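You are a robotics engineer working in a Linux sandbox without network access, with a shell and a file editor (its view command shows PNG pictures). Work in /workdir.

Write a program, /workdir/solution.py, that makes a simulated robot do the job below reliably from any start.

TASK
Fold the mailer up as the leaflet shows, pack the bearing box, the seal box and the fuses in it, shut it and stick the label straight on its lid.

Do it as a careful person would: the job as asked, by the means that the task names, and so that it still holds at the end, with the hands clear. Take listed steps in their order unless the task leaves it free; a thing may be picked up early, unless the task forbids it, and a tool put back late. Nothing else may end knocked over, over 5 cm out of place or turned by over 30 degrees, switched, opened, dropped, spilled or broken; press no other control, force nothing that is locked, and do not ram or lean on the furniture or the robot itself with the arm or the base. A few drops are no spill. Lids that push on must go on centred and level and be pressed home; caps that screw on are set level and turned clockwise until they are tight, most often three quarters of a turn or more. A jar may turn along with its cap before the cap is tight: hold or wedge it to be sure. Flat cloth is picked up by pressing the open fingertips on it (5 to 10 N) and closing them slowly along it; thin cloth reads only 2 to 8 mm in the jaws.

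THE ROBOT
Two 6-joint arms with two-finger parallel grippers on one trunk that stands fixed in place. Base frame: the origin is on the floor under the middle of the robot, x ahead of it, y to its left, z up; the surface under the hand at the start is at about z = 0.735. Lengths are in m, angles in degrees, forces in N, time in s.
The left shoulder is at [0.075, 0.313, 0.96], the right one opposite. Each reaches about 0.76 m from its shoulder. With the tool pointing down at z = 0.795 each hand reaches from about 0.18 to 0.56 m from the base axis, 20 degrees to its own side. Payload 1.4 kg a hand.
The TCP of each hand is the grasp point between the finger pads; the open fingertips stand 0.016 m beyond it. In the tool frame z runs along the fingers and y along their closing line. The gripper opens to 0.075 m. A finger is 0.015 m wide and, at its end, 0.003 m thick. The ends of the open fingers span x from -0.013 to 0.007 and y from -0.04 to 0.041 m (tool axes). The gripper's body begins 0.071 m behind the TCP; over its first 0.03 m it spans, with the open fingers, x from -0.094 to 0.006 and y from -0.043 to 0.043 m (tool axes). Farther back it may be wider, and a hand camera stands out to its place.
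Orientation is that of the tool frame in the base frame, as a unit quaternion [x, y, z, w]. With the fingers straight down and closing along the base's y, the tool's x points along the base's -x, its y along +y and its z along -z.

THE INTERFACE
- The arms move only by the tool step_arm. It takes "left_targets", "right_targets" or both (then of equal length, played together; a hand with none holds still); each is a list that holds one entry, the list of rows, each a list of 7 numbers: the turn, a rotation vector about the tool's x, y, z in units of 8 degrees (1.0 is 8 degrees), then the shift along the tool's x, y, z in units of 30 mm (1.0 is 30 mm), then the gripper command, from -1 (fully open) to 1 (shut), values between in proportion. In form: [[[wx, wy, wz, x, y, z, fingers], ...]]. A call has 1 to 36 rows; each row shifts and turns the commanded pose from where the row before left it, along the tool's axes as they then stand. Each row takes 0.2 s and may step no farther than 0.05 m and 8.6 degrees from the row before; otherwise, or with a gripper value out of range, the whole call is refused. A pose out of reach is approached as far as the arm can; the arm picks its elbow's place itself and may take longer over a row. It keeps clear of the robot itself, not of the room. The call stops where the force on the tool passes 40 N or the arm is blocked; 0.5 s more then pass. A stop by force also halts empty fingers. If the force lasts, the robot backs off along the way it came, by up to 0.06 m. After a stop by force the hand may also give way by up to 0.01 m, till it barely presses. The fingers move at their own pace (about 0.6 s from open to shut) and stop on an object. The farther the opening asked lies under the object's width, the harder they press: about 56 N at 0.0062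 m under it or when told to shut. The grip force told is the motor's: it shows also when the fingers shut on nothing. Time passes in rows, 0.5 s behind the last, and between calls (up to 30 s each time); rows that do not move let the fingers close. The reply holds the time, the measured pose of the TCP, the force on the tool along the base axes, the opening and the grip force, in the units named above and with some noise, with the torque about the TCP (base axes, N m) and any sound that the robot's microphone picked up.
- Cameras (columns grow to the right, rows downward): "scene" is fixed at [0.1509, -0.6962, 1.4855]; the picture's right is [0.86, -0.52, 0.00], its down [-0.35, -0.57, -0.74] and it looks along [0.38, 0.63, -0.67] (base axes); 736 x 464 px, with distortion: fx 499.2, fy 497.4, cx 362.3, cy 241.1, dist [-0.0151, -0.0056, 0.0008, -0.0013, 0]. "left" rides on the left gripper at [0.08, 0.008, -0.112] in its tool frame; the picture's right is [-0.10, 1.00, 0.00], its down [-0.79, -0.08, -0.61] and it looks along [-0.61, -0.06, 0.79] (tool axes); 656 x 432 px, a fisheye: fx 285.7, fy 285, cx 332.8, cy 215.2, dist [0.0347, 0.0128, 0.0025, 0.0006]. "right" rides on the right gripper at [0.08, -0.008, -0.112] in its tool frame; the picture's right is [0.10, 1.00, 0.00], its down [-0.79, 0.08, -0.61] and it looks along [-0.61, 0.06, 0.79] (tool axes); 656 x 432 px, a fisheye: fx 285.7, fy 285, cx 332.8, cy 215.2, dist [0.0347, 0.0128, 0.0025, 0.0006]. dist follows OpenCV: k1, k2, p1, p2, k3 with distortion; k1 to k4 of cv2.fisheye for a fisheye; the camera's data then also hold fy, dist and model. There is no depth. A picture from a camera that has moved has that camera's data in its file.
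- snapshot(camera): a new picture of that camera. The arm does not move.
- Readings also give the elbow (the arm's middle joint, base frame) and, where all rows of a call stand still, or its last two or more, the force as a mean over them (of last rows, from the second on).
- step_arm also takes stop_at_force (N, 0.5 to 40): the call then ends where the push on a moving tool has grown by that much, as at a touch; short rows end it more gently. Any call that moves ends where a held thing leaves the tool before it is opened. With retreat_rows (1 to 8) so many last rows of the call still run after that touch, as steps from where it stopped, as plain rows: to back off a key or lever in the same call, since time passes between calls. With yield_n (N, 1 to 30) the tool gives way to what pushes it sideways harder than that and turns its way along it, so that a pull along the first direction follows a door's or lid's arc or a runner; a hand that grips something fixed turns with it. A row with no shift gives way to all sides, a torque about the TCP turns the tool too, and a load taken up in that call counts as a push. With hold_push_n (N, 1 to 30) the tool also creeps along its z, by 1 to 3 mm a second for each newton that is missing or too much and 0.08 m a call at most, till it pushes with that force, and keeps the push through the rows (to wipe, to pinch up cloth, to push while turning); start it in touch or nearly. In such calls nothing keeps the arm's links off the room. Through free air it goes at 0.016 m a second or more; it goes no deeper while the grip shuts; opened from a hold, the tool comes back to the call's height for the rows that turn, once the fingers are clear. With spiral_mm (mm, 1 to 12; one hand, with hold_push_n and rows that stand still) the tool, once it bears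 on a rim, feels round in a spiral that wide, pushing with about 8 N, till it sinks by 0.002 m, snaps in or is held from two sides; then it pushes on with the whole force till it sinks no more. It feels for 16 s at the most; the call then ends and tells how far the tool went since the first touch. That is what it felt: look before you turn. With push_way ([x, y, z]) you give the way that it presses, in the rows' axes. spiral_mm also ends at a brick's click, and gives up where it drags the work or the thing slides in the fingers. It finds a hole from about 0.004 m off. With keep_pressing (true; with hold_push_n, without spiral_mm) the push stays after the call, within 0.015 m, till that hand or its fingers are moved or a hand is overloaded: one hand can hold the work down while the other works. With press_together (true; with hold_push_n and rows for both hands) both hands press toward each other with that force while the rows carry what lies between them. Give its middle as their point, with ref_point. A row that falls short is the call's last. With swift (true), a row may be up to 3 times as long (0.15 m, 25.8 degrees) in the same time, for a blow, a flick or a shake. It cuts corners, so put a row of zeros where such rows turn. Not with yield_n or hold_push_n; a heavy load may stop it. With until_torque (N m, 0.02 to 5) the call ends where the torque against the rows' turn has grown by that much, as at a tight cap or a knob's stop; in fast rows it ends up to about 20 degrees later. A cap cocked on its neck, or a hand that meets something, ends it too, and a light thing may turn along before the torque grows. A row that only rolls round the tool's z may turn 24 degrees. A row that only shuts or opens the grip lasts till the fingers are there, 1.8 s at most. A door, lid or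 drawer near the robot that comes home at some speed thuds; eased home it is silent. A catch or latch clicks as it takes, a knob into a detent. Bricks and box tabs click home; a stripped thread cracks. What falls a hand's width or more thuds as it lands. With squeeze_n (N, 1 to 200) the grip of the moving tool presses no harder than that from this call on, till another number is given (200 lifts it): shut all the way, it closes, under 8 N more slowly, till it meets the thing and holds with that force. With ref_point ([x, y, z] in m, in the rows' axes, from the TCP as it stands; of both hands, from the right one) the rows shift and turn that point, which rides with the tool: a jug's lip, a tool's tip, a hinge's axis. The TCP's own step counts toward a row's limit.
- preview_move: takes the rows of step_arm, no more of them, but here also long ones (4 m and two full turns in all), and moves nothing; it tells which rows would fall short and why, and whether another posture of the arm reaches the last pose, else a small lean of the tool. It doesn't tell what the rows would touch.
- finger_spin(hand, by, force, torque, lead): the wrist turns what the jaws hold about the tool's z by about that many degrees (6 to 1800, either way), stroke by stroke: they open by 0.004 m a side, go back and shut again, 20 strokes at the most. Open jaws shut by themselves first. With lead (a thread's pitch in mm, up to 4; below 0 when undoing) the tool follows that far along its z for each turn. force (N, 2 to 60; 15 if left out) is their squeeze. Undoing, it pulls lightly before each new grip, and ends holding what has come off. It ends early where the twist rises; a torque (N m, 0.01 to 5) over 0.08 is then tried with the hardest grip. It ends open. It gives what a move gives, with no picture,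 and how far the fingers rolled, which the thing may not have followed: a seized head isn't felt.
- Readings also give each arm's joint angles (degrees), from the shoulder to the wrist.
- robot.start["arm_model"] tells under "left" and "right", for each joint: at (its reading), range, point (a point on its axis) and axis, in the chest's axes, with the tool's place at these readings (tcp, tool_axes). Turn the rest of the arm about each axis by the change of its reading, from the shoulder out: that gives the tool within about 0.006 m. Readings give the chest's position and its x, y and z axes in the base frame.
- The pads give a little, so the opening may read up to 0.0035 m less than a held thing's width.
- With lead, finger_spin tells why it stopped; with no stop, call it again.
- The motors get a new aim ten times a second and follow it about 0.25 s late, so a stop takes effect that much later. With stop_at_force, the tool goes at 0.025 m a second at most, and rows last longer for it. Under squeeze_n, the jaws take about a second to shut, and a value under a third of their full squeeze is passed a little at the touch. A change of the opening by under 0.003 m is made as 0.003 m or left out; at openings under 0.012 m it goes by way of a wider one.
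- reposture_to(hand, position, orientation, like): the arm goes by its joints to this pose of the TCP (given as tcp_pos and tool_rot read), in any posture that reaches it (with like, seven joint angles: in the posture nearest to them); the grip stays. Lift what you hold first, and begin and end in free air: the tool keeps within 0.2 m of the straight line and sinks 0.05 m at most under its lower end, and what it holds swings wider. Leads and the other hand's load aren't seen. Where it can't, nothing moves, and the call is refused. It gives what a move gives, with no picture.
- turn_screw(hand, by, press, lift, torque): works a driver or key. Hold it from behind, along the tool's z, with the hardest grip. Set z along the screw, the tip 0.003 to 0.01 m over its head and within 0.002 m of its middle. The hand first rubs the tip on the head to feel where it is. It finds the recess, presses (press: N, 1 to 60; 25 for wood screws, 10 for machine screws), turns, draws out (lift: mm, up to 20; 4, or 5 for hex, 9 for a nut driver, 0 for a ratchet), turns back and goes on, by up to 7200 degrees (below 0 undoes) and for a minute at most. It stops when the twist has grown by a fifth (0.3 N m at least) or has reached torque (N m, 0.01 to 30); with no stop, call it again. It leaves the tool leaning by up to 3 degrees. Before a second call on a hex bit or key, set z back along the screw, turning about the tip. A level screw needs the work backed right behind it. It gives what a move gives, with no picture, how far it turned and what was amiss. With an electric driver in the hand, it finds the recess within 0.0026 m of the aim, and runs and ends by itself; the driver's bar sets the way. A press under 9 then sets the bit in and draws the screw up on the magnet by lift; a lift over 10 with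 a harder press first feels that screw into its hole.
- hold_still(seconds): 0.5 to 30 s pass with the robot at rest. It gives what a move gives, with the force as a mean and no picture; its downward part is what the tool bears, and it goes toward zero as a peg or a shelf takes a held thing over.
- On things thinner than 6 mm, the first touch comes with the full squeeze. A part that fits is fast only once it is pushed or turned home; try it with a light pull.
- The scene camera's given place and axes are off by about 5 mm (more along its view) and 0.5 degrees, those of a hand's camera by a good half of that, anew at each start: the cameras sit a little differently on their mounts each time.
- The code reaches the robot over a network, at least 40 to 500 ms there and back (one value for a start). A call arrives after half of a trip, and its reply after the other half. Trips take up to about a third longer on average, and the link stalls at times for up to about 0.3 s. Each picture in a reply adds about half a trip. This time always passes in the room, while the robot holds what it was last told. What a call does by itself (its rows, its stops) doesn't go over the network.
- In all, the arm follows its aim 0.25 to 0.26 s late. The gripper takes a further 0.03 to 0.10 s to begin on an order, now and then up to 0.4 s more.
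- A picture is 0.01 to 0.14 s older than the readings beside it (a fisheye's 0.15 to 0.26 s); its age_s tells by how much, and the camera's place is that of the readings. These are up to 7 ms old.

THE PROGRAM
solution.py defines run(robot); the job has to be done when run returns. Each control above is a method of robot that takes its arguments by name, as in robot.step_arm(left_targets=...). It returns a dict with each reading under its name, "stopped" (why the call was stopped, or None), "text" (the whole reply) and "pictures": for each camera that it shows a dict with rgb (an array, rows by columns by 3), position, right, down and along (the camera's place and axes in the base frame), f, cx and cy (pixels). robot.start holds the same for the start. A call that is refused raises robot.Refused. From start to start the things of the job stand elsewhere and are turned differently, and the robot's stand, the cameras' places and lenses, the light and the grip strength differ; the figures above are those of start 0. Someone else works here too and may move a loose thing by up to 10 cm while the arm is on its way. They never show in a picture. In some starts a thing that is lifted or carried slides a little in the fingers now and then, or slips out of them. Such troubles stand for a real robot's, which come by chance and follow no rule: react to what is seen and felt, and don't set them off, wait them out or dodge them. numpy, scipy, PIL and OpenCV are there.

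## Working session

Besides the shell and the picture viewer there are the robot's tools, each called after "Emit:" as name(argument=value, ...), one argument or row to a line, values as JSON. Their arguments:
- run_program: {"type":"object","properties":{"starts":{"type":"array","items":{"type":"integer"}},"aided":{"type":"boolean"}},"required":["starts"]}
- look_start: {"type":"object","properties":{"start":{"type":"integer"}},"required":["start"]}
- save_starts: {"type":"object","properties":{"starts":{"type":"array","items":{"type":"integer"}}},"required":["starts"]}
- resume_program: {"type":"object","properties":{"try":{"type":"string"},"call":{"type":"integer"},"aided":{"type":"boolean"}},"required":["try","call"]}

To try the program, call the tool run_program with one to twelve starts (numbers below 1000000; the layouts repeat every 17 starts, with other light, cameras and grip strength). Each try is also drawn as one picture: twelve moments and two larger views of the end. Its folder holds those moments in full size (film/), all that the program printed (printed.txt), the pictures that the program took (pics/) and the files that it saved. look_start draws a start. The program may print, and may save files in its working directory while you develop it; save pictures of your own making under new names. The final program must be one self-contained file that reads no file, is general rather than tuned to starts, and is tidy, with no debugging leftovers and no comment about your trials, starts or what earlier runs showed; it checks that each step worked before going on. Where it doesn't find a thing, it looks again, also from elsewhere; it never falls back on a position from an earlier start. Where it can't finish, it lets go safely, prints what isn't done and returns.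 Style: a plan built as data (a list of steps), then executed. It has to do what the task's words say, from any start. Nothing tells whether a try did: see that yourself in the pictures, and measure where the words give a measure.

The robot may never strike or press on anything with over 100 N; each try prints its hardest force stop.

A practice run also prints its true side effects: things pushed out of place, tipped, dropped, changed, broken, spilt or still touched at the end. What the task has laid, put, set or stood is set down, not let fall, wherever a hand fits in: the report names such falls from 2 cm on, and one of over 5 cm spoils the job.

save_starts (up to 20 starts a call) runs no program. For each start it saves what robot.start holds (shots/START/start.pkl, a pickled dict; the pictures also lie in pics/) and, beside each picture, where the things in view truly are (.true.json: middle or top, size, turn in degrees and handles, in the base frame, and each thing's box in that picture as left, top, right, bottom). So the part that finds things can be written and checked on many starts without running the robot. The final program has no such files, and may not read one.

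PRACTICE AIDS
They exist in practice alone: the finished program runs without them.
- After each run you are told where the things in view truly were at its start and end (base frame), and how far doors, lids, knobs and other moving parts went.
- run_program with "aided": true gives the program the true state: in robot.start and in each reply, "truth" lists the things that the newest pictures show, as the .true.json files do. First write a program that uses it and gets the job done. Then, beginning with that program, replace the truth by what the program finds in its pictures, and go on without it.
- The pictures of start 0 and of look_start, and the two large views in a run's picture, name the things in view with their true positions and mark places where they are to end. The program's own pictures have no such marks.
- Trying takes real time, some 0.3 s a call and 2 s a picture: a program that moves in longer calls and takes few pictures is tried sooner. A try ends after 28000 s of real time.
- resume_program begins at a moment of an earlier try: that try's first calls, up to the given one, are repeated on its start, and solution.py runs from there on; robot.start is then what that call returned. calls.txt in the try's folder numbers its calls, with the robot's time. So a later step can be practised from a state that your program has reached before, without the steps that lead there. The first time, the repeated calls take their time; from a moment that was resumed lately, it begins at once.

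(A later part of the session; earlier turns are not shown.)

```bash
cd /workdir && cat src/h_sight.py src/k_plan.py
```

```text
# ---------------------------------------------------------------- looking

Shot = namedtuple("Shot", "name data angles mount")
Sighting = namedtuple("Sighting", "shot picture place weights")
SCENE_SPREAD = np.r_[np.radians([0.5] * 3), 5, 5, 10]
CAMERA_PLACE = np.array([80, 0, -128])
ARM_UNREST = np.r_[np.radians([0.06] * 3), [0.4] * 3]


def shoot(bench, name, reply=None):
    data, hands = (reply or bench.robot.snapshot(camera=name))["pictures"][name], bench.hands
    if name not in HANDS:
        return Shot(name, data, None, given_camera(data))
    return Shot(name, data, hands.link_angles(name), inverse(hands.read_pose(name)) @ given_camera(data))


def true_camera(bench, shot):
    if shot.name not in HANDS:
        return shot.mount @ nudge(bench.scene_errors)
    arm = bench.hands.arms[shot.name]
    return arm.true_pose(shot.angles) @ shot.mount @ nudge(arm.errors[6:12])


def develop(bench, shot):
    hands = bench.hands
    balls = [arm_balls(hands.arms[hand], hands.link_angles(hand), hands.opening(hand)) for hand in HANDS]
    return Picture(shot.data, true_camera(bench, shot), np.vstack(balls))


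def sight_blank(bench, shot, guess, reach, turn):
    """Where the camera stood as seen from the flat blank, or None if the picture does not show the blank well."""
    picture = develop(bench, shot)
    blank = search_thing([picture], replace(guess, doubts=guess.doubts * 1e-4), reach, turn, margin=14)
    fit = fit_thing([picture], blank, 40, LOOSE_CAMERA)
    if fit.share < 0.8 or fit.count < 90:
        return None
    spread = 2 * np.linalg.inv(fit.certainty[-7:, -7:])[:6, :6] + np.diag(ARM_UNREST ** 2)
    return Sighting(shot, picture, inverse(blank.frame) @ fit.cameras[0], np.linalg.cholesky(np.linalg.inv(spread)).T)


def on_table(T):
    return pose(rot_z(heading(T)), [T[0, 3], T[1, 3], TABLE])


def varied_views(bench, hand, target, count):
    """Poses in which a hand sees the target, with postures as unlike as can be, in an order that is short to drive."""
    arm, obstacles, other, views = bench.hands.arms[hand], Obstacles(bench.solids()), bench.balls(OTHER[hand]), []
    for _ in range(1500):
        R = tool(hand, *bench.chance.uniform([-70, -10, -25], [150, 50, 45]))
        sight = bench.chance.uniform(220, 400) * unit(bench.chance.normal([-0.3, 0, 0.95], [0.08, 0.25, 0]))
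        T = pose(R, target - R @ (sight + CAMERA_PLACE))
        if len(views) < 50 and obstacles.gaps(hand_balls(T, 0)).min() > 30:
            q, miss = bench.posture(hand, T, margin=8)
            if miss < 1 and obstacles.arm_gaps(arm, q, 0).min() > 30 and ball_gap(arm_balls(arm, q, 0), other) > 60:
                views.append((T, q))
    postures = np.array([bench.hands.angles[hand]] + [q for _, q in views])
    chosen, tour = set(spread_out(postures, count + 1)), [0]
    while len(tour) < len(chosen):
        tour.append(min(chosen - set(tour), key=lambda i: np.linalg.norm(postures[i] - postures[tour[-1]])))
    return [views[i - 1][0] for i in tour[1:]]


def adjust_errors(bench, touches=()):
    """Finds the errors of the arms and cameras and the blank's place; gives how badly each sighting agrees."""
    mean, spread = np.r_[ERROR_MEAN, ERROR_MEAN, np.zeros(9)], np.r_[ERROR_SPREAD, ERROR_SPREAD, SCENE_SPREAD, 20, 100, 100]
    guess, (left, right) = bench.mailer, bench.hands.arms.values()

    def misses(shares):
        left.errors, right.errors, bench.scene_errors, moved = np.split(mean + shares * spread, [18, 36, 42])
        bench.mailer = guess.changed(moved)
        return np.array([s.weights @ six_of(inverse(bench.mailer.frame @ s.place) @ true_camera(bench, s.shot))
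                         for s in bench.sightings])

    def all_misses(shares):
        return np.r_[misses(shares).ravel(), [2 * (arm.true_pose(q)[2, 3] - height) for arm, q, height in touches], shares]

    return np.linalg.norm(misses(least_squares(all_misses, np.zeros(len(mean)), ftol=1e-3).x), axis=1)


def calibrate(bench):
    """Finds the flat blank and uses it as the target by which the errors of both arms are measured."""
    sightings = bench.sightings

    def sight(name):
        reach, turn = (110, 20) if sightings else (400, 180)
        sighting = sight_blank(bench, shoot(bench, name), bench.mailer, reach, turn)
        if sighting and not sightings:
            bench.mailer = Mailer(on_table(sighting.picture.camera @ inverse(sighting.place)))
        if sighting:
            sightings.append(sighting)

    rests = {hand: Aim(pose(tool(hand, out=15, back=5), carry(TABLE_MIDDLE, [-60, SIDE[hand] * 330, 230])), 0) for hand in HANDS}
    for hand in HANDS:
        bench.go(hand, rests[hand])
    for name in ("scene", *HANDS):
        sight(name)
    for hand in HANDS:
        for view in varied_views(bench, hand, carry(bench.mailer.frame, [50, 0, 0]), 8):
            bench.go(hand, Aim(view, 0))
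            bench.hands.wait(0.5)
            sight(hand)
        bench.go(hand, rests[hand])
    while all(sum(s.shot.name == hand for s in sightings) >= 7 for hand in HANDS):
        misses = adjust_errors(bench)
        if misses.max() < 6:
            for sighting in sightings:
                sighting.picture.camera = true_camera(bench, sighting.shot)
            bench.pictures = [sighting.picture for sighting in sightings]
            return
        del sightings[misses.argmax()]
    raise Trouble("the pictures do not agree on where the blank lies")


def take_pictures(bench, *names):
    bench.pictures = [develop(bench, shoot(bench, name)) for name in names]
    return bench.pictures


def pictures_from_elsewhere(bench, hands, target):
    pictures = []
    for hand in hands:
        for view in varied_views(bench, hand, target + [0, SIDE[hand] * 100 * (len(hands) - 1), 0], 4 // len(hands)):
            bench.go(hand, Aim(view, 0))
            bench.hands.wait(0.5)
            pictures += take_pictures(bench, hand)
        stand_by(bench, hand)
    return pictures + take_pictures(bench, "scene")


def nearer_hand(bench, thing):
    return "left" if thing.frame[1, 3] > bench.mailer.frame[1, 3] else "right"


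def spot_piece(pictures, guess, reach, turn, others=None):
    margin = np.clip(min(guess.size[1], 120) / 10, 6, 12)
    return fit_thing(pictures, search_thing(pictures, guess, reach, turn, margin), margin, others=others)


def find_piece(bench, guess, reach, turn, least=0.7):
    """Looks for a piece in the newest pictures and, failing that, from other places."""
    pictures = bench.pictures
    for hands in (None, HANDS, ["left"], ["right"]):
        if hands:
            aside = [0, sum(SIDE[hand] for hand in hands) * reach / 2, 0]
            pictures = pictures_from_elsewhere(bench, hands, guess.frame[:3, 3] + aside)
        fit = spot_piece(pictures, guess, reach, turn)
        if fit.share > least and fit.count > 35:
            bench.pieces[guess.name] = fit.thing
            return fit.thing
    raise Trouble(f"the {guess.name} is not to be found")


def find_label(bench):
    """The label's frame points from its free end to the feeder."""
    feeder = find_piece(bench, Piece(TABLE_MIDDLE, "feeder"), 560, 45, least=0.3)
    label = find_piece(bench, Piece(feeder.frame @ shift(0, 0, feeder.size[2]), "label"), 60, 90)
    if carry(inverse(label.frame), feeder.frame[:3, 3])[0] < 0:
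        bench.pieces["label"] = label.placed(label.frame @ pose(rot_z(180)))
    bench.label_lean = label_lean(bench)


def find_table_edge(pictures):
    grid = level_grid(TABLE_MIDDLE, 70, 5)[:70]
    seen = sum(picture.sample(picture.clear * (brown(picture) < 0.6), grid) for picture in pictures).sum(1)
    green = sum(picture.sample(picture.clear * (picture.green > -0.04) * (picture.light > -0.6) * (brown(picture) < 0.3), grid)
                for picture in pictures).sum(1)
    return grid[np.cumsum(green / (seen + 1) - 0.5).argmin(), 0, 0] + 3


def survey(bench):
    """Finds all the other things on the table."""
    pictures = bench.pictures
    items = [find_piece(bench, Piece(TABLE_MIDDLE @ shift(0, 0, 9), name), 560, 90) for name in ITEMS]
    find_piece(bench, Piece(on_table(items[1].frame), "board"), 130, 90, least=0.5)
    find_label(bench)
    find_piece(bench, Leaflet(TABLE_MIDDLE @ shift(320, 0, 0), "leaflet"), 260, 35, least=0.5)
    bench.table_edge, bench.unseen = find_table_edge(pictures), {}


def best_fold(pictures, mailer, crease):
    """The angle of a crease at which the edges of its panel show best."""
    paints = [mailer.paint(picture) for picture in pictures]

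    def support(angle):
        total = -0.02 * abs(angle - mailer.folds[crease])
        for picture, paint in zip(pictures, paints):
            edges = visible_edges(mailer.folded({crease: angle}), picture.camera[:3, 3],
                                  [name for name in PANELS if hangs_on(name, crease)])
            if len(edges.points):
                offsets, _, in_view = edge_offsets(picture, paint, picture.camera, edges, 3.5)
                total += in_view @ (np.isfinite(offsets) - np.where(edges.outline, 0.5, 0.4))
        return total

    return max(np.arange(-20.0, 125, 4), key=support)


def see_mailer(pictures, mailer, creases):
    mailer = fit_thing(pictures, mailer).thing
    for crease in creases:
        mailer = mailer.folded({crease: best_fold(pictures, mailer, crease)}).doubting([crease], 4)
    return fit_thing(pictures, mailer, 12)


def stand_by(bench, hand):
    """Takes a hand to its side of the mailer, from where it sees the whole of it."""
    x, y = bench.mailer.frame[:2, 3]
    aim = Aim(pose(tool(hand, out=22, back=10), [np.clip(x - 25, 330, 380), y + SIDE[hand] * 265, TABLE + 175]), 0)
    if max(apart(aim.pose, bench.hands.aims[hand].pose)) > 20:
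        bench.go(hand, aim)


def inspect(bench, creases=(), mishaps=()):
    """Stands back and finds the mailer. The creases named may be at any angle; the mishaps are other folds that it may have."""
    for hand in sorted(HANDS, key=lambda hand: -bench.hands.aims[hand].pose[2, 3]):
        stand_by(bench, hand)
    pictures = take_pictures(bench, "scene", *HANDS)
    guesses = [bench.mailer.folded({name: folds[name] for name in folds.keys() - bench.fixed}) for folds in ({}, *mishaps)]
    for attempt in range(3):
        fits = [see_mailer(pictures, guess, creases) for guess in guesses]
        if max(fit.share for fit in fits) < 0.8:
            fits += [see_mailer(pictures, search_thing(pictures, guess, 160, 45), creases) for guess in guesses]
        fit = max(fits, key=lambda fit: fit.share)
        if fit.share < 0.75:
            loose = [name for name in CREASES if name not in bench.fixed and "wall top" not in name]
            fit = max(fit, see_mailer(pictures, fit.thing, loose), key=lambda fit: fit.share)
        if fit.share > 0.7 - 0.1 * attempt and fit.count > 100:
            bench.mailer = fit.thing
            return
        pictures = pictures_from_elsewhere(bench, HANDS, bench.mailer.frame[:3, 3])
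    raise Trouble("the mailer cannot be made out")


def arrive(bench, hand, aim):
    """Takes a hand close to the mailer and makes sure from there that the mailer is still in its place."""
    bench.go(hand, aim)
    bench.glance(hand)


def see_closely(bench, hand, piece):
    fit = fit_thing(take_pictures(bench, hand), replace(piece, doubts=np.array([4.0, 5, 5])), 9, others=bench.mailer.solids())
    if fit.count < 0.55 * fit.expected or fit.count < 10:
        raise Trouble(f"the {piece.name} has moved")
    return fit.thing


def support_under(bench, frame):
    """The frame, set on whatever lies under it."""
    solids = bench.solids()
    under = Obstacles({name: solids[name] for name in ("table", "board", "base")})
    return shift(0, 0, 100 - under.hits(frame[:3, 3] + 100 * UP, -UP[None])[1][0]) @ frame


def find_item(bench, name):
    """Finds an item wherever it is and on whichever face it lies."""
    guess = bench.pieces.get(name, Piece(TABLE_MIDDLE @ shift(0, 150, 0), name))
    length, width, height = KINDS[name].size
    pictures, others = take_pictures(bench, "scene", *HANDS), bench.mailer.solids()
    for hands in (None, [nearer_hand(bench, guess)], HANDS):
        if hands:
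            pictures = pictures_from_elsewhere(bench, hands, guess.frame[:3, 3])
        for reach in (24, 480):
            frame = support_under(bench, search_thing(pictures, guess, reach, 90, 6).frame)
            fit = max((spot_piece(pictures, Piece(frame, name, size), 18, 90, others)
                       for size in {(length, width, height), (length, height, width), (width, height, length)}), key=lambda fit: fit.share)
            if fit.share > 0.65 and fit.count > 20:
                bench.pieces[name] = fit.thing
                return fit.thing
    raise Trouble(f"the {name} is not to be found")


# ---------------------------------------------------------------- the plan

@dataclass
class Step:
    """An action, the folds that it must leave as (least, most) degrees, any further check, and the folds that it fixes for good."""
    name: str
    action: partial
    folds: dict = field(default_factory=dict)
    check: partial = None
    fixes: dict = field(default_factory=dict)
    tries: int = 4
    rehearsal: partial = None
    place: tuple = (370, -65)
    mishaps: list = ()

    def is_done(self, bench):
        return (all(low <= bench.mailer.folds[name] <= high for name, (low, high) in self.folds.items())
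                and (self.check is None or self.check(bench)))


BoxStep = partial(Step, place=(400, -50))
LIFTED, SQUARE = (11, 110), (68, 110)
PLAN = [
    Step("lift the front wall", partial(pinch_up, hand="right", crease="front wall", along=-55, width=58.2,
                                        lean={"yaw": 90}, press=21, squeeze=11), {"front wall": LIFTED}, tries=6),
    Step("fold the front wall up", sweep_front_wall, {"front wall": SQUARE}),
    Step("lift the right back ear", partial(pinch_up, hand="right", crease="right back ear", along=82, width=52.75,
                                            lean={"back": 8}, press=17, squeeze=7), {"right back ear": LIFTED}, tries=6),
    Step("fold the right back ear in", fold_right_back_ear, {"right back ear": SQUARE}),
    Step("fold the back wall up and its left ear in", fold_back_wall, {"back wall": (31, 110), "left back ear": SQUARE}),
    *(Step(f"fold the {side} front ear in", partial(fold_front_ear, hand=side), {side + " front ear": SQUARE}) for side in HANDS),
    *(Step(f"crease the {side} side", partial(crease_side, hand=side), {side + " outer wall": LIFTED}) for side in HANDS[::-1]),
    *(BoxStep(f"lock the {side} side wall", partial(lock_side, hand=side), {side + " outer wall": (78, 110)},
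              partial(is_locked, side=side), {**side_wall(side), "front wall": 89}, tries=8,
              mishaps=[side_wall(side, 50, 45, 63), side_wall(side, 15, 0, 0)]) for side in HANDS),
    *(BoxStep("pack the " + name, partial(pack, name=name), check=partial(is_packed, name=name), tries=6,
           rehearsal=partial(reach_berth, name=name)) for name in ITEMS),
    *(BoxStep(f"fold the {side} lid wing", partial(fold_wing, hand=side), {side + " lid wing": (85, 125)},
              fixes={side + " lid wing": 95}) for side in HANDS[::-1]),
    BoxStep("fold the tuck flap", fold_tuck_flap, {"tuck flap": (42, 110)}),
    BoxStep("tuck the lid in", tuck_lid_in, {"lid": (70, 110)}, fixes={"tuck flap": 90, "back wall": 91}),
    BoxStep("press the lid home", press_lid, {"lid": (87, 110)}),
    BoxStep("lay the label on the lid", stick_label, check=is_labelled, rehearsal=lay_label),
    BoxStep("press the label on", smooth_label, {"lid": (87, 110)}, is_labelled),
]


def back_off(bench):
    """Takes all push off the hands, opens them and draws them back."""
    hands = bench.hands
    for hand in HANDS:
        with suppress(Trouble):
            now = hands.state(hand).pushing(NO_FORCE)
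            hands.arms[hand].load = NO_BALLS
            if Obstacles(bench.solids()).gaps(hand_balls(now.pose, now.opening)).min() < 25:
                opened = now.opened(min(now.opening + 16, FULL_OPENING)).moved(3 * UP)
                bench.lead(hand, now.moved(3 * UP), opened, opened, opened.drawn_back(40).moved(10 * UP))


def carry_out(bench, step):
    for _ in range(step.tries):
        try:
            make_room(bench, step.rehearsal or step.action, step.place)
            step.action(bench)
        except Trouble as trouble:
            print(f"{step.name}: {trouble}")
            back_off(bench)
        inspect(bench, step.folds, step.mishaps)
        if step.is_done(bench):
            bench.mailer = bench.mailer.folded(step.fixes).doubting(step.fixes, 0.3)
            bench.fixed.update(step.fixes)
            return
    raise Trouble(f"it did not work in {step.tries} tries")


def run(robot):
    bench, left = Bench(robot), list(PLAN)
    try:
        calibrate(bench)
        survey(bench)
        feel_table(bench)
        while left:
            carry_out(bench, left[0])
            del left[0]
    except Trouble as trouble:
        back_off(bench)
        print(f"Stopped, because {trouble}. Not done: {'; '.join(step.name for step in left)}.")
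```

```bash
cd /workdir && sed -n 1,300p src/i_card.py
```

```text
# ---------------------------------------------------------------- handling card

def side_wall(side, outer=90, top=81, inner=99):
    """The folds of a side wall that is rolled over its ears; it holds up the back wall only once it is locked."""
    folds = {"front ear": 90, "back ear": 90, "outer wall": outer, "wall top": top, "inner wall": inner}
    return {"back wall": max(outer, 48), **{f"{side} {name}": angle for name, angle in folds.items()}}


OPEN_BOX = Mailer(np.eye(4)).folded({"front wall": 90, **side_wall("left"), **side_wall("right")})


class Grip(namedtuple("Grip", "hand panel pose")):
    """Where a hand holds a panel."""

    def on(self, mailer):
        return Aim(mailer.panels[self.panel] @ self.pose, 0)


def grip_on(hand, panel, point, **lean):
    """The grip that has this place, mirrored to the hand's side, and this lean in the open box."""
    return Grip(hand, panel, inverse(OPEN_BOX.panels[panel]) @ pose(tool(hand, **lean), np.multiply(point, [1, SIDE[hand], 1])))


class Hinge:
    """Places round a crease, told by the angle of its panel, the radius and the distance behind the panel."""

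    def __init__(self, bench, crease, along):
        point, self.axis = crease_line(crease)
        self.bench, self.crease, self.point = bench, crease, point + along * np.abs(self.axis)
        self.outward = np.array([*PANELS[crease].outward, 0.0])

    def frame(self, angle):
        """Its x runs outward along the panel and its z the way that the panel folds."""
        R = rot(self.axis * np.radians(angle)) @ axes(UP, self.outward)
        return self.bench.mailer.panels[PANELS[self.crease].parent] @ pose(R, self.point)

    def aim(self, R, angle, radius, behind, opening=0, push=0, inward=0, pad=0):
        frame = self.frame(angle)
        return aim_in(frame, frame[:3, :3].T @ self.bench.mailer.frame[:3, :3] @ R, [radius, 0, -behind],
                      opening, [-inward, 0, push], pad)


def arc(begin, end, step=5.8):
    return np.linspace(begin, end, 2 + int(abs(end - begin) / step))[1:]


def tip_drop(R):
    """How far the lowest corner of a fingertip lies under its middle."""
    return max(-6 * R[2, 0], 9 * R[2, 0])


def hold_down(bench, hand, point, force, **lean):
    R = tool(hand, **lean)
    spot = bench.aim(R, point + tip_drop(R) * UP)
    bench.go(hand, spot.moved(20 * UP))
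    bench.lead(hand, spot, spot.moved(-2 * UP), spot.moved(-3 * UP), spot.pushing(-force * UP), pace=4)


def lift_off(bench, hand, by=40):
    aim = bench.hands.aims[hand].pushing(NO_FORCE)
    bench.lead(hand, aim, aim.moved(by * UP), pace=10)


def braced(bench, hand, way, pace=4, share=0.5):
    """Leads one hand while the other, which holds the mailer down, leans against its push."""
    holder = bench.hands.aims[OTHER[hand]]
    bench.hands.move(pace, **{hand: way, OTHER[hand]: [holder.pushing([*-share * aim.force[:2], holder.force[2]]) for aim in way]})


def close_on_card(bench, hand, *way):
    bench.lead(hand, *way, *[way[-1].opened(0)] * 3, squeeze=200)
    if not 1.2 < bench.hands.opening(hand) < 12:
        raise Trouble(f"the {hand} hand has missed the card")


def take_hold(bench, grip, opening=40, folds=None):
    """Grips a panel; the folds named are those that the jaws will straighten."""
    arrive(bench, grip.hand, grip.on(bench.mailer.folded(folds or {})).opened(opening).drawn_back(40).moved(12 * UP))
    bench.expect(folds or {})
    close_on_card(bench, grip.hand, grip.on(bench.mailer).opened(opening))


def bear_down(bench, hand, force):
    bench.lead(hand, bench.hands.aims[hand].pushing(-force * UP))


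def let_go(bench, hand, opening=26):
    aim = bench.hands.aims[hand].pushing(NO_FORCE)
    bench.lead(hand, aim, *[aim.opened(opening)] * 2, aim.opened(opening).drawn_back(35).moved(15 * UP))


def hold_front_wall(bench, hand, force):
    take_hold(bench, grip_on(hand, "front wall", [-56.5, 51, 39], yaw=90, out=45), 30)
    bear_down(bench, hand, force)


# ---------------------------------------------------------------- placing the mailer

PLACES = [pose(rot_z(turn), [x, y, TABLE])
          for x in range(300, 481, 10) for y in range(-245, 116, 15) for turn in (-45, -30, -20, -10, 0, 10, 20, 30, 45)]
PRESS_SPOTS = [(panel.replace("side", side), (u, sign * v, CARD / 2)) for side, sign in SIDE.items() for panel, u, v in (
    ("base", 0, 60), ("side outer wall", 0, 125), ("side inner wall", 0, 185), ("back wall", 85, 70),
    ("side back ear", 85, 115), ("front wall", -85, 70), ("side front ear", -85, 115), ("lid", 170, 60))]


class Rehearsal(Bench):
    """Stands in for the bench and its hands, and only notes where an action leads the hands round the mailer."""

    def __init__(self, bench, action):
        self.mailer, self.label_lean, self.hands = bench.mailer, bench.label_lean, self
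        self.aims, self.noted = {}, {hand: [] for hand in HANDS}
        self.fixed, self.locked, self.clicks = set(), set(), 0
        action(self)

    def move(self, pace=None, squeeze=None, **ways):
        for hand, way in ways.items():
            self.aims[hand] = way[-1]
            self.noted[hand] += [aim._replace(pose=inverse(self.mailer.frame) @ aim.pose) for aim in way]

    def go(self, hand, aim):
        self.lead(hand, aim)

    def state(self, hand):
        return self.aims[hand]

    def opening(self, hand):
        return CARD

    def wait(self, seconds):
        pass

    def glance(self, *cameras):
        pass

    def swept_balls(self):
        balls = np.vstack([hand_balls(aim.pose, aim.opening) for aims in self.noted.values() for aim in aims])
        return balls[np.unique(balls // 12, axis=0, return_index=True)[1]]

    def key_aims(self):
        """A few aims of each hand that differ most."""
        marks = [[0, 0, 0], [-44, 0, -250], CAMERA_PLACE]
        return [(hand, aims[i]) for hand, aims in self.noted.items() if aims
                for i in spread_out([np.append(carry(aim.pose, marks), 10 * aim.force) for aim in aims], 10)]


def rim_balls(mailer):
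    """Points along the edges of the mailer, in its own frame."""
    solids = mailer.placed(np.eye(4)).solids().values()
    return np.pad(np.vstack([carry(T, prism_edges(tuple(corners), CARD)[0][::4]) for T, corners, _ in solids]), ((0, 0), (0, 1)))


def better_place(bench, action, wanted):
    """A place for the mailer where the hands have more room and reach for this action, or None if it stands well."""
    rehearsal, obstacles = Rehearsal(bench, action), Obstacles(bench.solids(*PANELS, "table"))
    keys, hands = rehearsal.key_aims(), rehearsal.swept_balls()
    balls = np.vstack([rim_balls(bench.mailer), hands])
    on_the_table = np.vstack([[-60, 0, 0], hands[hands[:, 2] < 12, :3]])

    def remoteness(frame):
        return np.linalg.norm([1.5 * (frame[0, 3] - wanted[0]), frame[1, 3] - wanted[1], 4 * heading(frame)])

    def cost(frame, bound=np.inf):
        gaps = np.append(obstacles.gaps(carry_balls(frame, balls)), np.inf)
        brink, leeway = carry(frame, on_the_table)[:, 0].min() - bench.table_edge, np.inf

        def total():
            lack = (18 - np.array([*gaps, brink, 1.8 * leeway])).clip(0)
            return remoteness(frame) + 0.8 * lack @ lack

        for i, (hand, aim) in enumerate(keys):
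            if total() >= bound:
                keys.insert(0, keys.pop(max(i - 1, 0)))
                break
            arm, (q, miss) = bench.hands.arms[hand], bench.posture(hand, frame @ aim.pose)
            pushing = q + bench.hands.levers(hand, q, aim) @ aim.force / JOINT_STIFFNESS
            gaps = np.minimum(gaps, [*obstacles.gaps(arm_balls(arm, q, aim.opening)), body_gap(arm, pushing, aim.opening)])
            leeway = min(leeway, arm.leeway(q) - miss)
        return total()

    best, bound = None, 0.8 * cost(bench.mailer.frame) - 35
    for frame in sorted(PLACES, key=remoteness):
        if remoteness(frame) < bound and (value := cost(frame, bound)) < bound:
            best, bound = frame, value
    return best


def free_way(bench, goal):
    """The frames through which the mailer slides to a place without brushing anything."""
    begin, rim, obstacles = bench.mailer.frame, rim_balls(bench.mailer), Obstacles(bench.solids(*PANELS, "table"))

    def way(turned, x, y):
        via = pose(between(begin, goal, turned)[:3, :3], between(begin, goal, 0.5)[:3, 3] + [x, y, 0])
        return [between(a, b, t) for a, b in ((begin, via), (via, goal)) for t in (0.25, 0.5, 0.75, 1)]

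    def gaps(frame):
        return np.append(obstacles.gaps(carry_balls(frame, rim)), frame[0, 3] - bench.table_edge - 30)

    def rating(detour):
        return sum(np.minimum(gaps(frame) - enough, 0).sum() for frame in way(*detour)) - 0.1 * np.hypot(*detour[1:]) - 4 * abs(detour[0] - 0.5)

    enough = np.minimum(gaps(begin), gaps(goal)).clip(None, 12)
    return way(*max(product((0, 0.5, 1), range(-75, 76, 25), range(-75, 76, 25)), key=rating))


def touch_at(hand, frame, spot, force=NO_FORCE):
    R = tool(hand, out=22, back=5)
    return Aim(pose(R, carry(frame, spot) + tip_drop(R) * UP), 0, force)


def press_spot(bench, hand, frames):
    """The spot of the blank or of the shut lid on which a hand can press best, with the mailer at each of these frames."""
    obstacles, panels = Obstacles(bench.solids(*PANELS, "table")), bench.mailer.placed(np.eye(4)).panels

    def rating(spot, frame):
        aim, handy = touch_at(hand, frame, spot), [375, frame[1, 3] + SIDE[hand] * 135, TABLE]
        return min(bench.ease(hand, aim, obstacles), aim.point[0] - bench.table_edge - 10, 20) - 0.1 * np.linalg.norm(aim.point - handy)

    spots = [(panel, carry(panels[panel], spot) + CARD / 2 * UP) for panel, spot in PRESS_SPOTS]
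    flat = [spot for panel, spot in spots if (panel == "lid" if bench.mailer.folds["lid"] > 60 else spot[2] < 8)]
    return max(flat, key=lambda spot: min(rating(spot, frame) for frame in frames))


def feel_table(bench):
    """The pictures do not tell how long the fingers are, so each hand touches the blank."""
    touches = []
    for hand, arm in bench.hands.arms.items():
        aim = touch_at(hand, bench.mailer.frame, press_spot(bench, hand, [bench.mailer.frame]))
        bench.go(hand, aim.moved(25 * UP))
        bench.lead(hand, aim, *[aim.moved(-4 * UP).pushing(-5 * UP)] * 2)
        touches.append((arm, bench.hands.link_angles(hand), aim.point[2]))
        lift_off(bench, hand)
    adjust_errors(bench, touches)


def slide_mailer(bench, goal):
    """Presses on the blank or the shut lid with both hands and slides it to a place, or part of the way round to it."""
    begin, hands = bench.mailer.frame, bench.hands
    goal = pose(between(begin, goal, 45 / max(apart(begin, goal)[1], 45))[:3, :3], goal[:3, 3])
    spots = {hand: press_spot(bench, hand, [begin, *free_way(bench, goal)[3::4]]) for hand in HANDS}

    def way(hand, frames):
        at, points = partial(touch_at, hand, spot=spots[hand]), [carry(frame, spots[hand]) for frame in frames]
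        drags = [3 * step / (np.linalg.norm(step) + 0.2) - 6 * UP for step in np.diff(points, axis=0)]
        return [at(frames[0]), at(frames[0], force=-6 * UP), *(at(frame, force=drag) for frame, drag in zip(frames, [drags[0], *drags]))]

    for hand, spot in spots.items():
        arrive(bench, hand, touch_at(hand, bench.mailer.frame, spot).moved(25 * UP))
    frames = [bench.mailer.frame, *free_way(bench, goal)]
    hands.move(5, **{hand: way(hand, frames) for hand in HANDS})
    for _ in range(2):
        hands.move(5, **{hand: [aim.pushing([*hands.state(hand).force[:2].clip(-6, 6), -6])] * 2 for hand, aim in hands.aims.items()})
    bench.mailer = bench.mailer.placed(goal)
    hands.move(5, **{hand: [aim.pushing(-6 * UP), aim.pushing(NO_FORCE), aim.pushing(NO_FORCE).moved(30 * UP)]
                     for hand, aim in hands.aims.items()})


def pull_mailer(bench, goal):
    """Takes the mailer by its front wall and slides it to a place."""
    grips = [grip_on(hand, "front wall", [-56.5, 40, 39], yaw=90, out=35) for hand in HANDS]
    obstacles = Obstacles(bench.solids(*PANELS))
    grip = max(grips, key=lambda grip: min(bench.ease(grip.hand, grip.on(bench.mailer.placed(frame)), obstacles)
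                                           for frame in (bench.mailer.frame, goal)))
    take_hold(bench, grip, 30)
    bench.lead(grip.hand, *[grip.on(bench.mailer.placed(frame)) for frame in (*free_way(bench, goal), goal)], pace=8)
    bench.mailer = bench.mailer.placed(goal)
    let_go(bench, grip.hand)


def make_room(bench, action, wanted):
    for _ in range(4):
        goal = better_place(bench, action, wanted)
        if goal is None or np.less(apart(goal, bench.mailer.frame), (8, 4)).all():
            return
        (pull_mailer if bench.mailer.folds["front wall"] > 60 > bench.mailer.folds["lid"] else slide_mailer)(bench, goal)
        inspect(bench)


# ---------------------------------------------------------------- folding

def pinch_up(bench, hand, crease, along, width, lean, press, squeeze):
    """Lifts a panel off the table: one fingertip stands in its crease, the other clamps its edge, and the hand tips over."""
    hinge, upright = Hinge(bench, crease, along), tool(hand, **lean)
    pad, wide = -np.sign(upright[:, 1] @ hinge.outward), min(width + 15, 72)
    span = width * cosd(bench.mailer.folds[crease])

    def at(angle, gap, opening, force, inward=2, up=0, share=1):
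        R, slant = rot(hinge.axis * np.radians(angle - 3.5)) @ upright, min(angle / 3, 18)
        aim = bench.aim(R, hinge.point - inward * hinge.outward + (CARD / 2 + tip_drop(R) + up) * UP, gap,
                        force * (hinge.outward * sind(slant) - UP * cosd(slant)), pad)
        return aim._replace(opening=opening, pad=share * pad * gap / opening)

    def clamped(angle, share):
        return at(angle, span + 2, span - 11, share * press)

    hold_down(bench, OTHER[hand], [32, -SIDE[hand] * 86, CARD], 13, out=38)
    arrive(bench, hand, at(0, wide, wide, 0, 8, 35))
    bench.lead(hand, *[at(0, wide, wide, 0, 8, up) for up in (6, 3, 0, -3)], at(0, wide, wide, 10, 8, share=0.5), pace=6)
    bench.lead(hand, *[at(0, span + 8, span - 5, 10, 8, share=0.5)] * 3, pace=10, squeeze=4)
```

```bash
cd /workdir && sed -n 301,600p src/i_card.py
```

```text
    bench.lead(hand, at(0, span + 8, span - 5, press, 8, share=0.7), pace=10)
    bench.lead(hand, *[at(0, span + 2, span - 11, press, share=0.7)] * 2, pace=10, squeeze=squeeze)
    bench.lead(hand, *[clamped(angle, np.interp(angle, [25, 60], [1, 0.6])) for angle in [*arc(0, 44), 44, 44]], pace=7)
    bench.lead(hand, clamped(33, 0.6), clamped(22, 0.3), *[at(22, span + 8, span + 8, 0, 3)] * 2, at(13, 70, 70, 0, 6, 45), pace=6)
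    bench.expect({crease: 18})
    lift_off(bench, OTHER[hand])


def sweep_front_wall(bench):
    """Puts a pad behind the lifted edge and folds the wall far over, since it springs back."""
    hand, hinge, width = "right", Hinge(bench, "front wall", -45), 58.2

    def at(angle, push, radius=width):
        R = tool(hand, 90, np.interp(angle, [30, 90], [15, 30]), np.interp(angle, [40, 100], [12, 0]))
        pad, depth = np.sign(R[:, 1] @ hinge.outward), np.interp(angle, [20, 50, 115, 150], [8, 17, 17, 9])
        slope = np.degrees(np.arctan2(pad * R[:, 1] @ hinge.outward, -pad * R[2, 1]))
        inward = (push + 1.5) * np.tan(np.radians(max(0, slope - angle - 30))) if push else 0
        aim = hinge.aim(R, angle, radius, CARD / 2, 40, push, inward, pad)
        return aim.moved(tip_drop(R) * UP - depth * hinge.frame(max(angle, slope))[:3, 0])

    hold_down(bench, "left", [12, 40, CARD], 20, out=25, back=-5)
    arrive(bench, hand, at(20, 0, width + 8).moved(25 * UP))
    angle, push = bench.mailer.folds["front wall"] + 3, 5
    bench.lead(hand, at(angle, 0, width + 8), at(angle, 0, width + 1))
    for goal in (35, 55, 75, 95, 120, 140, 155, 155):
        if goal >= angle:
            braced(bench, hand, [at(a, push) for a in (angle, *arc(angle, goal, 5))])
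            angle, push = goal, np.clip(bench.hands.state(hand).force @ hinge.frame(goal)[:3, 2], 3, 14)
    bench.hands.wait(3)
    braced(bench, hand, [at(140, 0.7 * push), at(120, 0.4 * push), at(100, 0), at(80, 0), at(70, 0).moved(40 * UP)], 8)
    bench.expect({"front wall": 78, "left front ear": -12, "right front ear": -12})
    lift_off(bench, "left")


def push_ear_round(bench, hand, back):
    """Pushes a back ear over with the shut fingers."""
    ear = hand + " back ear"
    hinge, begin, top, rest = Hinge(bench, ear, 83), bench.mailer.folds[ear], 156, 82

    def at(angle, share, radius=38):
        R = tool(hand, out=np.interp(angle, [30, 130], [35, 15]), back=back)
        aim = hinge.aim(R, angle, radius, CARD, push=1.7 * np.clip(share, 0, 1))
        return aim.moved(max(0, TABLE + CARD + tip_drop(R) - aim.pose[2, 3]) * UP)

    arrive(bench, hand, at(begin - 15, 0, 64).drawn_back(25))
    bench.lead(hand, at(begin - 15, 0, 64), at(begin - 15, 0), *[at(a, (a - begin) / 25) for a in (begin, *arc(begin, top, 11), top)])
    bench.lead(hand, *[at(a, (a - rest) / (top - rest)) for a in arc(top, rest - 22, 14)], at(rest - 22, 0).drawn_back(40), pace=7)
    bench.expect({ear: rest})


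def fold_right_back_ear(bench):
    hold_down(bench, "left", [15, 70, CARD], 12, out=25)
    push_ear_round(bench, "right", 0)
    lift_off(bench, "left")


def raise_back_wall(bench, top, lean, moment=0, press=3, ear=90):
    """Raises the back wall by its right ear and holds it. Gives the way by which to lower it again."""
    grip, begin = grip_on("right", "right back ear", [34, 89.85, 30], back=lean + 90 - top), bench.mailer.folds["back wall"]

    def at(angle, share, press=0):
        folds = {"back wall": angle, "right back ear": np.interp(angle, [0.6 * top, top], [90, ear])}
        aim = grip.on(bench.mailer.folded(folds))
        u, _, z = carry(inverse(bench.mailer.frame), aim.point) - crease_line("back wall")[0]
        return aim.pushing(bench.mailer.frame[:3, :3] @ [-z, 0, u] * share * moment / (u * u + z * z) - press * UP)

    take_hold(bench, grip, folds={"right back ear": 90})
    bench.lead("right", *[at(a, np.clip((a - begin) / 5, 0, 1), 2) for a in arc(begin, top, 3.9)], at(top, 1, press), pace=4)
    bench.expect({"back wall": top, "right back ear": ear})
    return [at(top, 1), at(0.75 * top - 2, 0.5), at(0.5 * top - 2, 0)]


def lower_back_wall(bench, way):
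    bench.lead("right", *way)
    bench.expect({"back wall": 0.45 * bench.mailer.folds["back wall"], "right back ear": 84})
    let_go(bench, "right")


def fold_back_wall(bench):
    """The left ear is folded with the wall half up. The base is held down whenever the lid's weight could topple it."""
    if bench.mailer.folds["left back ear"] < 68:
        hold_down(bench, "left", [5, 65, CARD], 16, out=25, back=10)
        way = raise_back_wall(bench, 58, 52, moment=115, press=4)
        lift_off(bench, "left")
        push_ear_round(bench, "left", 30)
        hold_down(bench, "left", [-8, 120, CARD], 10, out=25, back=15)
        lower_back_wall(bench, way)
    way = raise_back_wall(bench, 88, 54)
    bench.hands.wait(4)
    lower_back_wall(bench, way)
    lift_off(bench, "left")


def front_ear_grip(hand):
    return grip_on(hand, hand + " front ear", [-26.5, 89.85, 31.5])


def fold_front_ear(bench, hand):
    """The wrist cannot turn square to the straight ear, so the ear is bent a little as the jaws close."""
    grip, least, top = front_ear_grip(hand), 32, 157

    def at(angle, wall=89):
        place, turn = (grip.on(bench.mailer.folded({grip.panel: a, "front wall": wall})).pose for a in (angle, max(angle, least)))
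        return Aim(pose(turn[:3, :3], place[:3, 3]), 0)

    hold_down(bench, OTHER[hand], [-8, -SIDE[hand] * 120, CARD], 13, out=25, back=15)
    begin, wall = bench.mailer.folds[grip.panel], max(bench.mailer.folds["front wall"], 83)
    arrive(bench, hand, at(begin, wall).opened(50).drawn_back(45))
    close_on_card(bench, hand, at(begin, wall).opened(50), at(max(begin, least)).opened(30))
    bench.lead(hand, *map(at, arc(max(begin, least), top)), pace=7)
    bench.lead(hand, *map(at, arc(top, 88)), pace=7)
    bench.expect({grip.panel: 81, "front wall": 86})
    let_go(bench, hand, 20)
    lift_off(bench, OTHER[hand])


def crease_side(bench, hand):
    """Tips the mailer onto its side panel, which bends the outer crease and no other."""
    grip = front_ear_grip(hand)
    take_hold(bench, grip, folds={grip.panel: 90, "front wall": 89})
    edge, held = bench.mailer.frame @ shift(0, SIDE[hand] * 93.3, 0), bench.hands.aims[hand].pose

    def tipped(angle):
        turn = shift(0, 0, min(angle / 5, 2)) @ pose(rot_x(-SIDE[hand] * angle))
        return Aim(edge @ turn @ inverse(edge) @ held, 0, -UP * min(angle / 20, 1))

    bench.lead(hand, *map(tipped, arc(0, 42, 4.9)))
    bench.lead(hand, *map(tipped, arc(42, 0, 4.9)))
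    bench.expect({hand + " outer wall": 16, grip.panel: 81, "front wall": 85})
    let_go(bench, hand, 20)


def roll_side(bench, hand):
    """Lifts the side panel, rolls it over the ears, squeezes it between the jaws and strokes its tabs into their slots."""
    def at(v, z, out, opening=0, outward=0, up=0, pad=-1):
        side = SIDE[hand]
        return bench.aim(tool(hand, out=out, back=27), [-15, side * v, z], opening, [0, side * outward, up], side * pad)

    if bench.mailer.folds[hand + " inner wall"] < 25:
        arrive(bench, hand, at(228, 45, 35))
        bench.lead(hand, at(228, 30, 35), at(222, 10, 35))
        braced(bench, hand, [at(204, 10, 35), at(190, 44, 35, 0, -0.5, 1), at(160, 76, 35, 0, -1, 1), at(126, 91, 30, 0, -1.5, 0.5)], 6)
        braced(bench, hand, [at(96, 93, 28, 0, -3), at(86, 94, 28, 0, -5.5), at(72, 93, 22, 20, -3.5, -1.5)])
        braced(bench, hand, [at(54, 83, 14, 55, -1.3, -2.3), at(42, 61, 10, 70, 0, -3)])
    else:
        begin = np.array([93.3, 0]) + 80 * rot_z(max(bench.mailer.folds[hand + " outer wall"] - 18, 16))[:2, 0]
        arrive(bench, hand, at(*begin, 45, 75, pad=1).drawn_back(30))
        braced(bench, hand, [at(*begin, 45, 75, pad=1), at(135, 42, 45, 75, -1, pad=1), at(97, 45, 35, 62, -2, pad=1)])
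        braced(bench, hand, [at(97, 45, 10, 58, -1, -2, pad=1)])
    braced(bench, hand, [at(45, 41, 10, 70, 1.5, -2.5), at(57, 27, 8, 60, 2, -1.5), at(72, 23, 5, 40, 2.5, -1)])
    braced(bench, hand, [at(90, 23, 2, 0, 0, -3, 0)] * 5)
    bench.expect(side_wall(hand))
    clamped, clicks = bench.hands.state(hand).point[2], bench.hands.clicks
    for opening, squeeze in ((0, 11), (7.5, 10), (10.5, 9)):
        if bench.hands.clicks == clicks and bench.hands.state(hand).point[2] > clamped - 8:
            bench.lead(hand, *[at(90, 17, 2, opening, 0, -10, 0)] * 3, *[at(90, 17, 2, opening, 0, -22, 0)] * 5, squeeze=squeeze)
    bench.lead(hand, at(90, 17, 2, 0, 0, 0, 0))
    bench.lead(hand, *[at(90, 20, 2, 40, pad=0)] * 3, at(90, 20, 2, 40, pad=0).drawn_back(30).moved(50 * UP), pace=10, squeeze=200)


def press_wall_top(bench, hand):
    """Lays the side of a finger across a side wall, where it bears on the inner wall."""
    aim = bench.aim(tool(hand, out=52, back=22), [-15, SIDE[hand] * 85, 68]).drawn_back(-15)
    arrive(bench, hand, aim.moved(30 * UP))
    bench.lead(hand, aim, *[aim.pushing(bench.mailer.frame[:3, :3] @ [0, -2 * SIDE[hand], -20])] * 4, aim, aim.moved(30 * UP))


def is_locked(bench, side):
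    return side in bench.locked


def lock_side(bench, hand):
    """Rolls a side wall over; if it stands already but its tabs have not clicked, presses it home."""
    clicks = bench.hands.clicks
    if bench.mailer.folds[hand + " outer wall"] > 78:
        press_wall_top(bench, hand)
    else:
        if hand == "left":
            raise_back_wall(bench, 91, 56, press=12, ear=78)
        else:
            take_hold(bench, grip_on("left", "base", [5, 90, 34], back=42))
            bear_down(bench, "left", 10)
        roll_side(bench, hand)
        let_go(bench, OTHER[hand])
    if bench.hands.clicks > clicks:
        bench.locked.add(hand)


def bend_wing(bench, hand):
    grip, top, rest = grip_on(hand, hand + " lid wing", [56.5, 113, 130], yaw=90, out=45), 105, 56
    take_hold(bench, grip, 50)
    for begin, end in ((bench.mailer.folds[grip.panel], top), (top, rest)):
        bench.lead(hand, *[grip.on(bench.mailer.folded({grip.panel: angle})) for angle in arc(begin, end)], pace=7)
    bench.expect({grip.panel: rest})
    let_go(bench, hand, 20)


def fold_wing(bench, hand):
    """A wing stays square only once it has been squeezed flat onto the lid."""
    wing, R = hand + " lid wing", tool(hand, 90, 55, -3)
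    hinge = Hinge(bench, wing, 178)

    def at(angle, push=0, opening=58, radius=36):
        return hinge.aim(R, angle, radius, CARD, opening, push, pad=-np.sign(R[0, 1]))

    hold_front_wall(bench, OTHER[hand], 12)
    if bench.mailer.folds[wing] < 45:
        bend_wing(bench, hand)
    begin = bench.mailer.folds[wing]
    bench.go(hand, at(begin - 24).drawn_back(25))
    bench.lead(hand, at(begin - 24), *[at(a, 3.4 * min(1, (a - begin) / 40)) for a in np.linspace(begin, 135, 9)])
    bench.lead(hand, at(150, 2, 32), *[at(172, 0, 0)] * 10, squeeze=25)
    bench.lead(hand, at(150, 1, 32), at(125, 1, 50), at(90))
    bench.lead(hand, at(108, 0.6), at(85), pace=2)
    bench.lead(hand, at(70, 0, 66, 44), at(70, 0, 66, 44).drawn_back(30))
    bench.expect({wing: 95})
    let_go(bench, OTHER[hand])


def fold_tuck_flap(bench):
    """The other hand tips the box back meanwhile, which spares the folding hand part of the turn."""
    grip, top, rest, tilt = grip_on("right", "tuck flap", [56.5, 40, 197], yaw=90, out=50), 104, 56, 24
    hold_front_wall(bench, "left", 4)
    take_hold(bench, grip, 50)
    mailer, held = bench.mailer.folded({"back wall": 90, "lid": 0}), bench.hands.aims["left"].pose

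    def play(rows, pace):
        frames = [mailer.frame @ shift(58, 0, 0) @ pose(rot_y(tipped)) @ shift(-58, 0, 0) for _, tipped, _ in rows]
        bench.hands.move(
            pace,
            right=[grip.on(mailer.placed(frame).folded({"tuck flap": angle})).pushing(frame[:3, :3] @ [1.8, 0, -3] * share)
                   for frame, (angle, _, share) in zip(frames, rows)],
            left=[Aim(frame @ inverse(mailer.frame) @ held, 0, -1.8 * share * frame[:3, 0]) for frame, (_, _, share) in zip(frames, rows)])

    play([(a, np.interp(a, [40, top - 10], [0, tilt]), min(a / 10, 1)) for a in arc(mailer.folds["tuck flap"], top)], 5)
    play([(rest + share * (top - rest), share * tilt, share) for share in arc(1, 0, 0.15)], 6)
    bench.expect({"tuck flap": 52})
    let_go(bench, "right")
    let_go(bench, "left")


# Lid and flap angles, lean and opening of the hand, pushes on flap and lid, and where the fingertip bears on the flap.
SHUTTING = ((6, 85, 22, 56, 2.8, 0, 42), (6, 105, 22, 48, 4.4, 0, 38), (14, 112, 22, 37, 5.5, 2, 37),
            (30, 114, 28, 36, 6, 3.5, 37), (46, 114, 40, 36, 6, 3.8, 35), (58, 114, 48, 36, 6.5, 3.8, 34),
            (66, 112, 48, 36, 6.5, 3.8, 31), (70, 108, 48, 36, 6.5, 4.3, 30), (73, 105, 45, 36, 6, 5, 27))


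def tuck_lid_in(bench):
    """With one pad on the lid and the other on the flap, leads the flap in behind the front wall."""
    hand, extra = "right", np.zeros(3)

    def panels(lid, flap):
        mailer = OPEN_BOX.placed(shift(3, 0, 0)).folded({"back wall": 91, "lid": lid, "tuck flap": flap})
        return mailer.panels["lid"], mailer.panels["tuck flap"]

    def at(lid, flap, back, opening, on_flap, on_lid, radius, off=CARD / 2):
        (lid, flap), R = panels(lid, flap), tool(hand, 90, 10, back)
        return bench.aim(R, carry(flap, [224.2 + radius, 25, -off]), opening, on_flap * flap[:3, 2] + on_lid * lid[:3, 2], 1)

    hold_down(bench, "left", [64, 45, 0], 14, out=54)
    ajar = bench.mailer.folds["lid"]
    begin = ajar, bench.mailer.folds["tuck flap"], np.interp(ajar, [14, 58], [22, 48]), 60, 0, 0, 44
    bench.go(hand, at(*begin, off=24))
    bench.lead(hand, at(*begin))
    for row in np.maximum(SHUTTING, [*begin[:3], 0, 0, 0, 0]):
        aim, R = at(*row), (bench.mailer.frame @ panels(*row[:2])[0])[:3, :3]
        braced(bench, hand, [aim.pushing(aim.force + R @ extra)], share=0.3)
        extra += 0.8 * (R.T @ (bench.hands.state(hand).force - aim.force) - extra) * [0.5, 0, 1]
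        bench.expect({"lid": row[0], "tuck flap": row[1]})
    for angle, back, opening, push in ((75, 34, 38, 5), (78, 30, 58, 5), (92, 30, 58, 8)):
        lid = panels(angle, 90)[0]
        bench.lead(hand, bench.aim(tool(hand, 90, 10, back), carry(lid, [202, 25, -CARD / 2]), opening, push * lid[:3, 2], -1), pace=4)
    bench.expect({"lid": 91, "tuck flap": 89})
    lift_off(bench, hand, 70)
    lift_off(bench, "left", 0)


def press_lid(bench):
    R = tool("right", back=8)
    arrive(bench, "right", bench.aim(R, [-38, 0, 120], 50))
    bench.lead("right", bench.aim(R, [-40, 0, 90], 50, -2 * UP), *[bench.aim(R, [-40, 0, 61], 50, -5 * UP)] * 4, pace=4)
    bench.lead("right", bench.aim(R, [-40, 0, 62], 50), bench.aim(R, [-40, 0, 110], 50), pace=8)
    bench.expect({"lid": 91, "tuck flap": 89})
```

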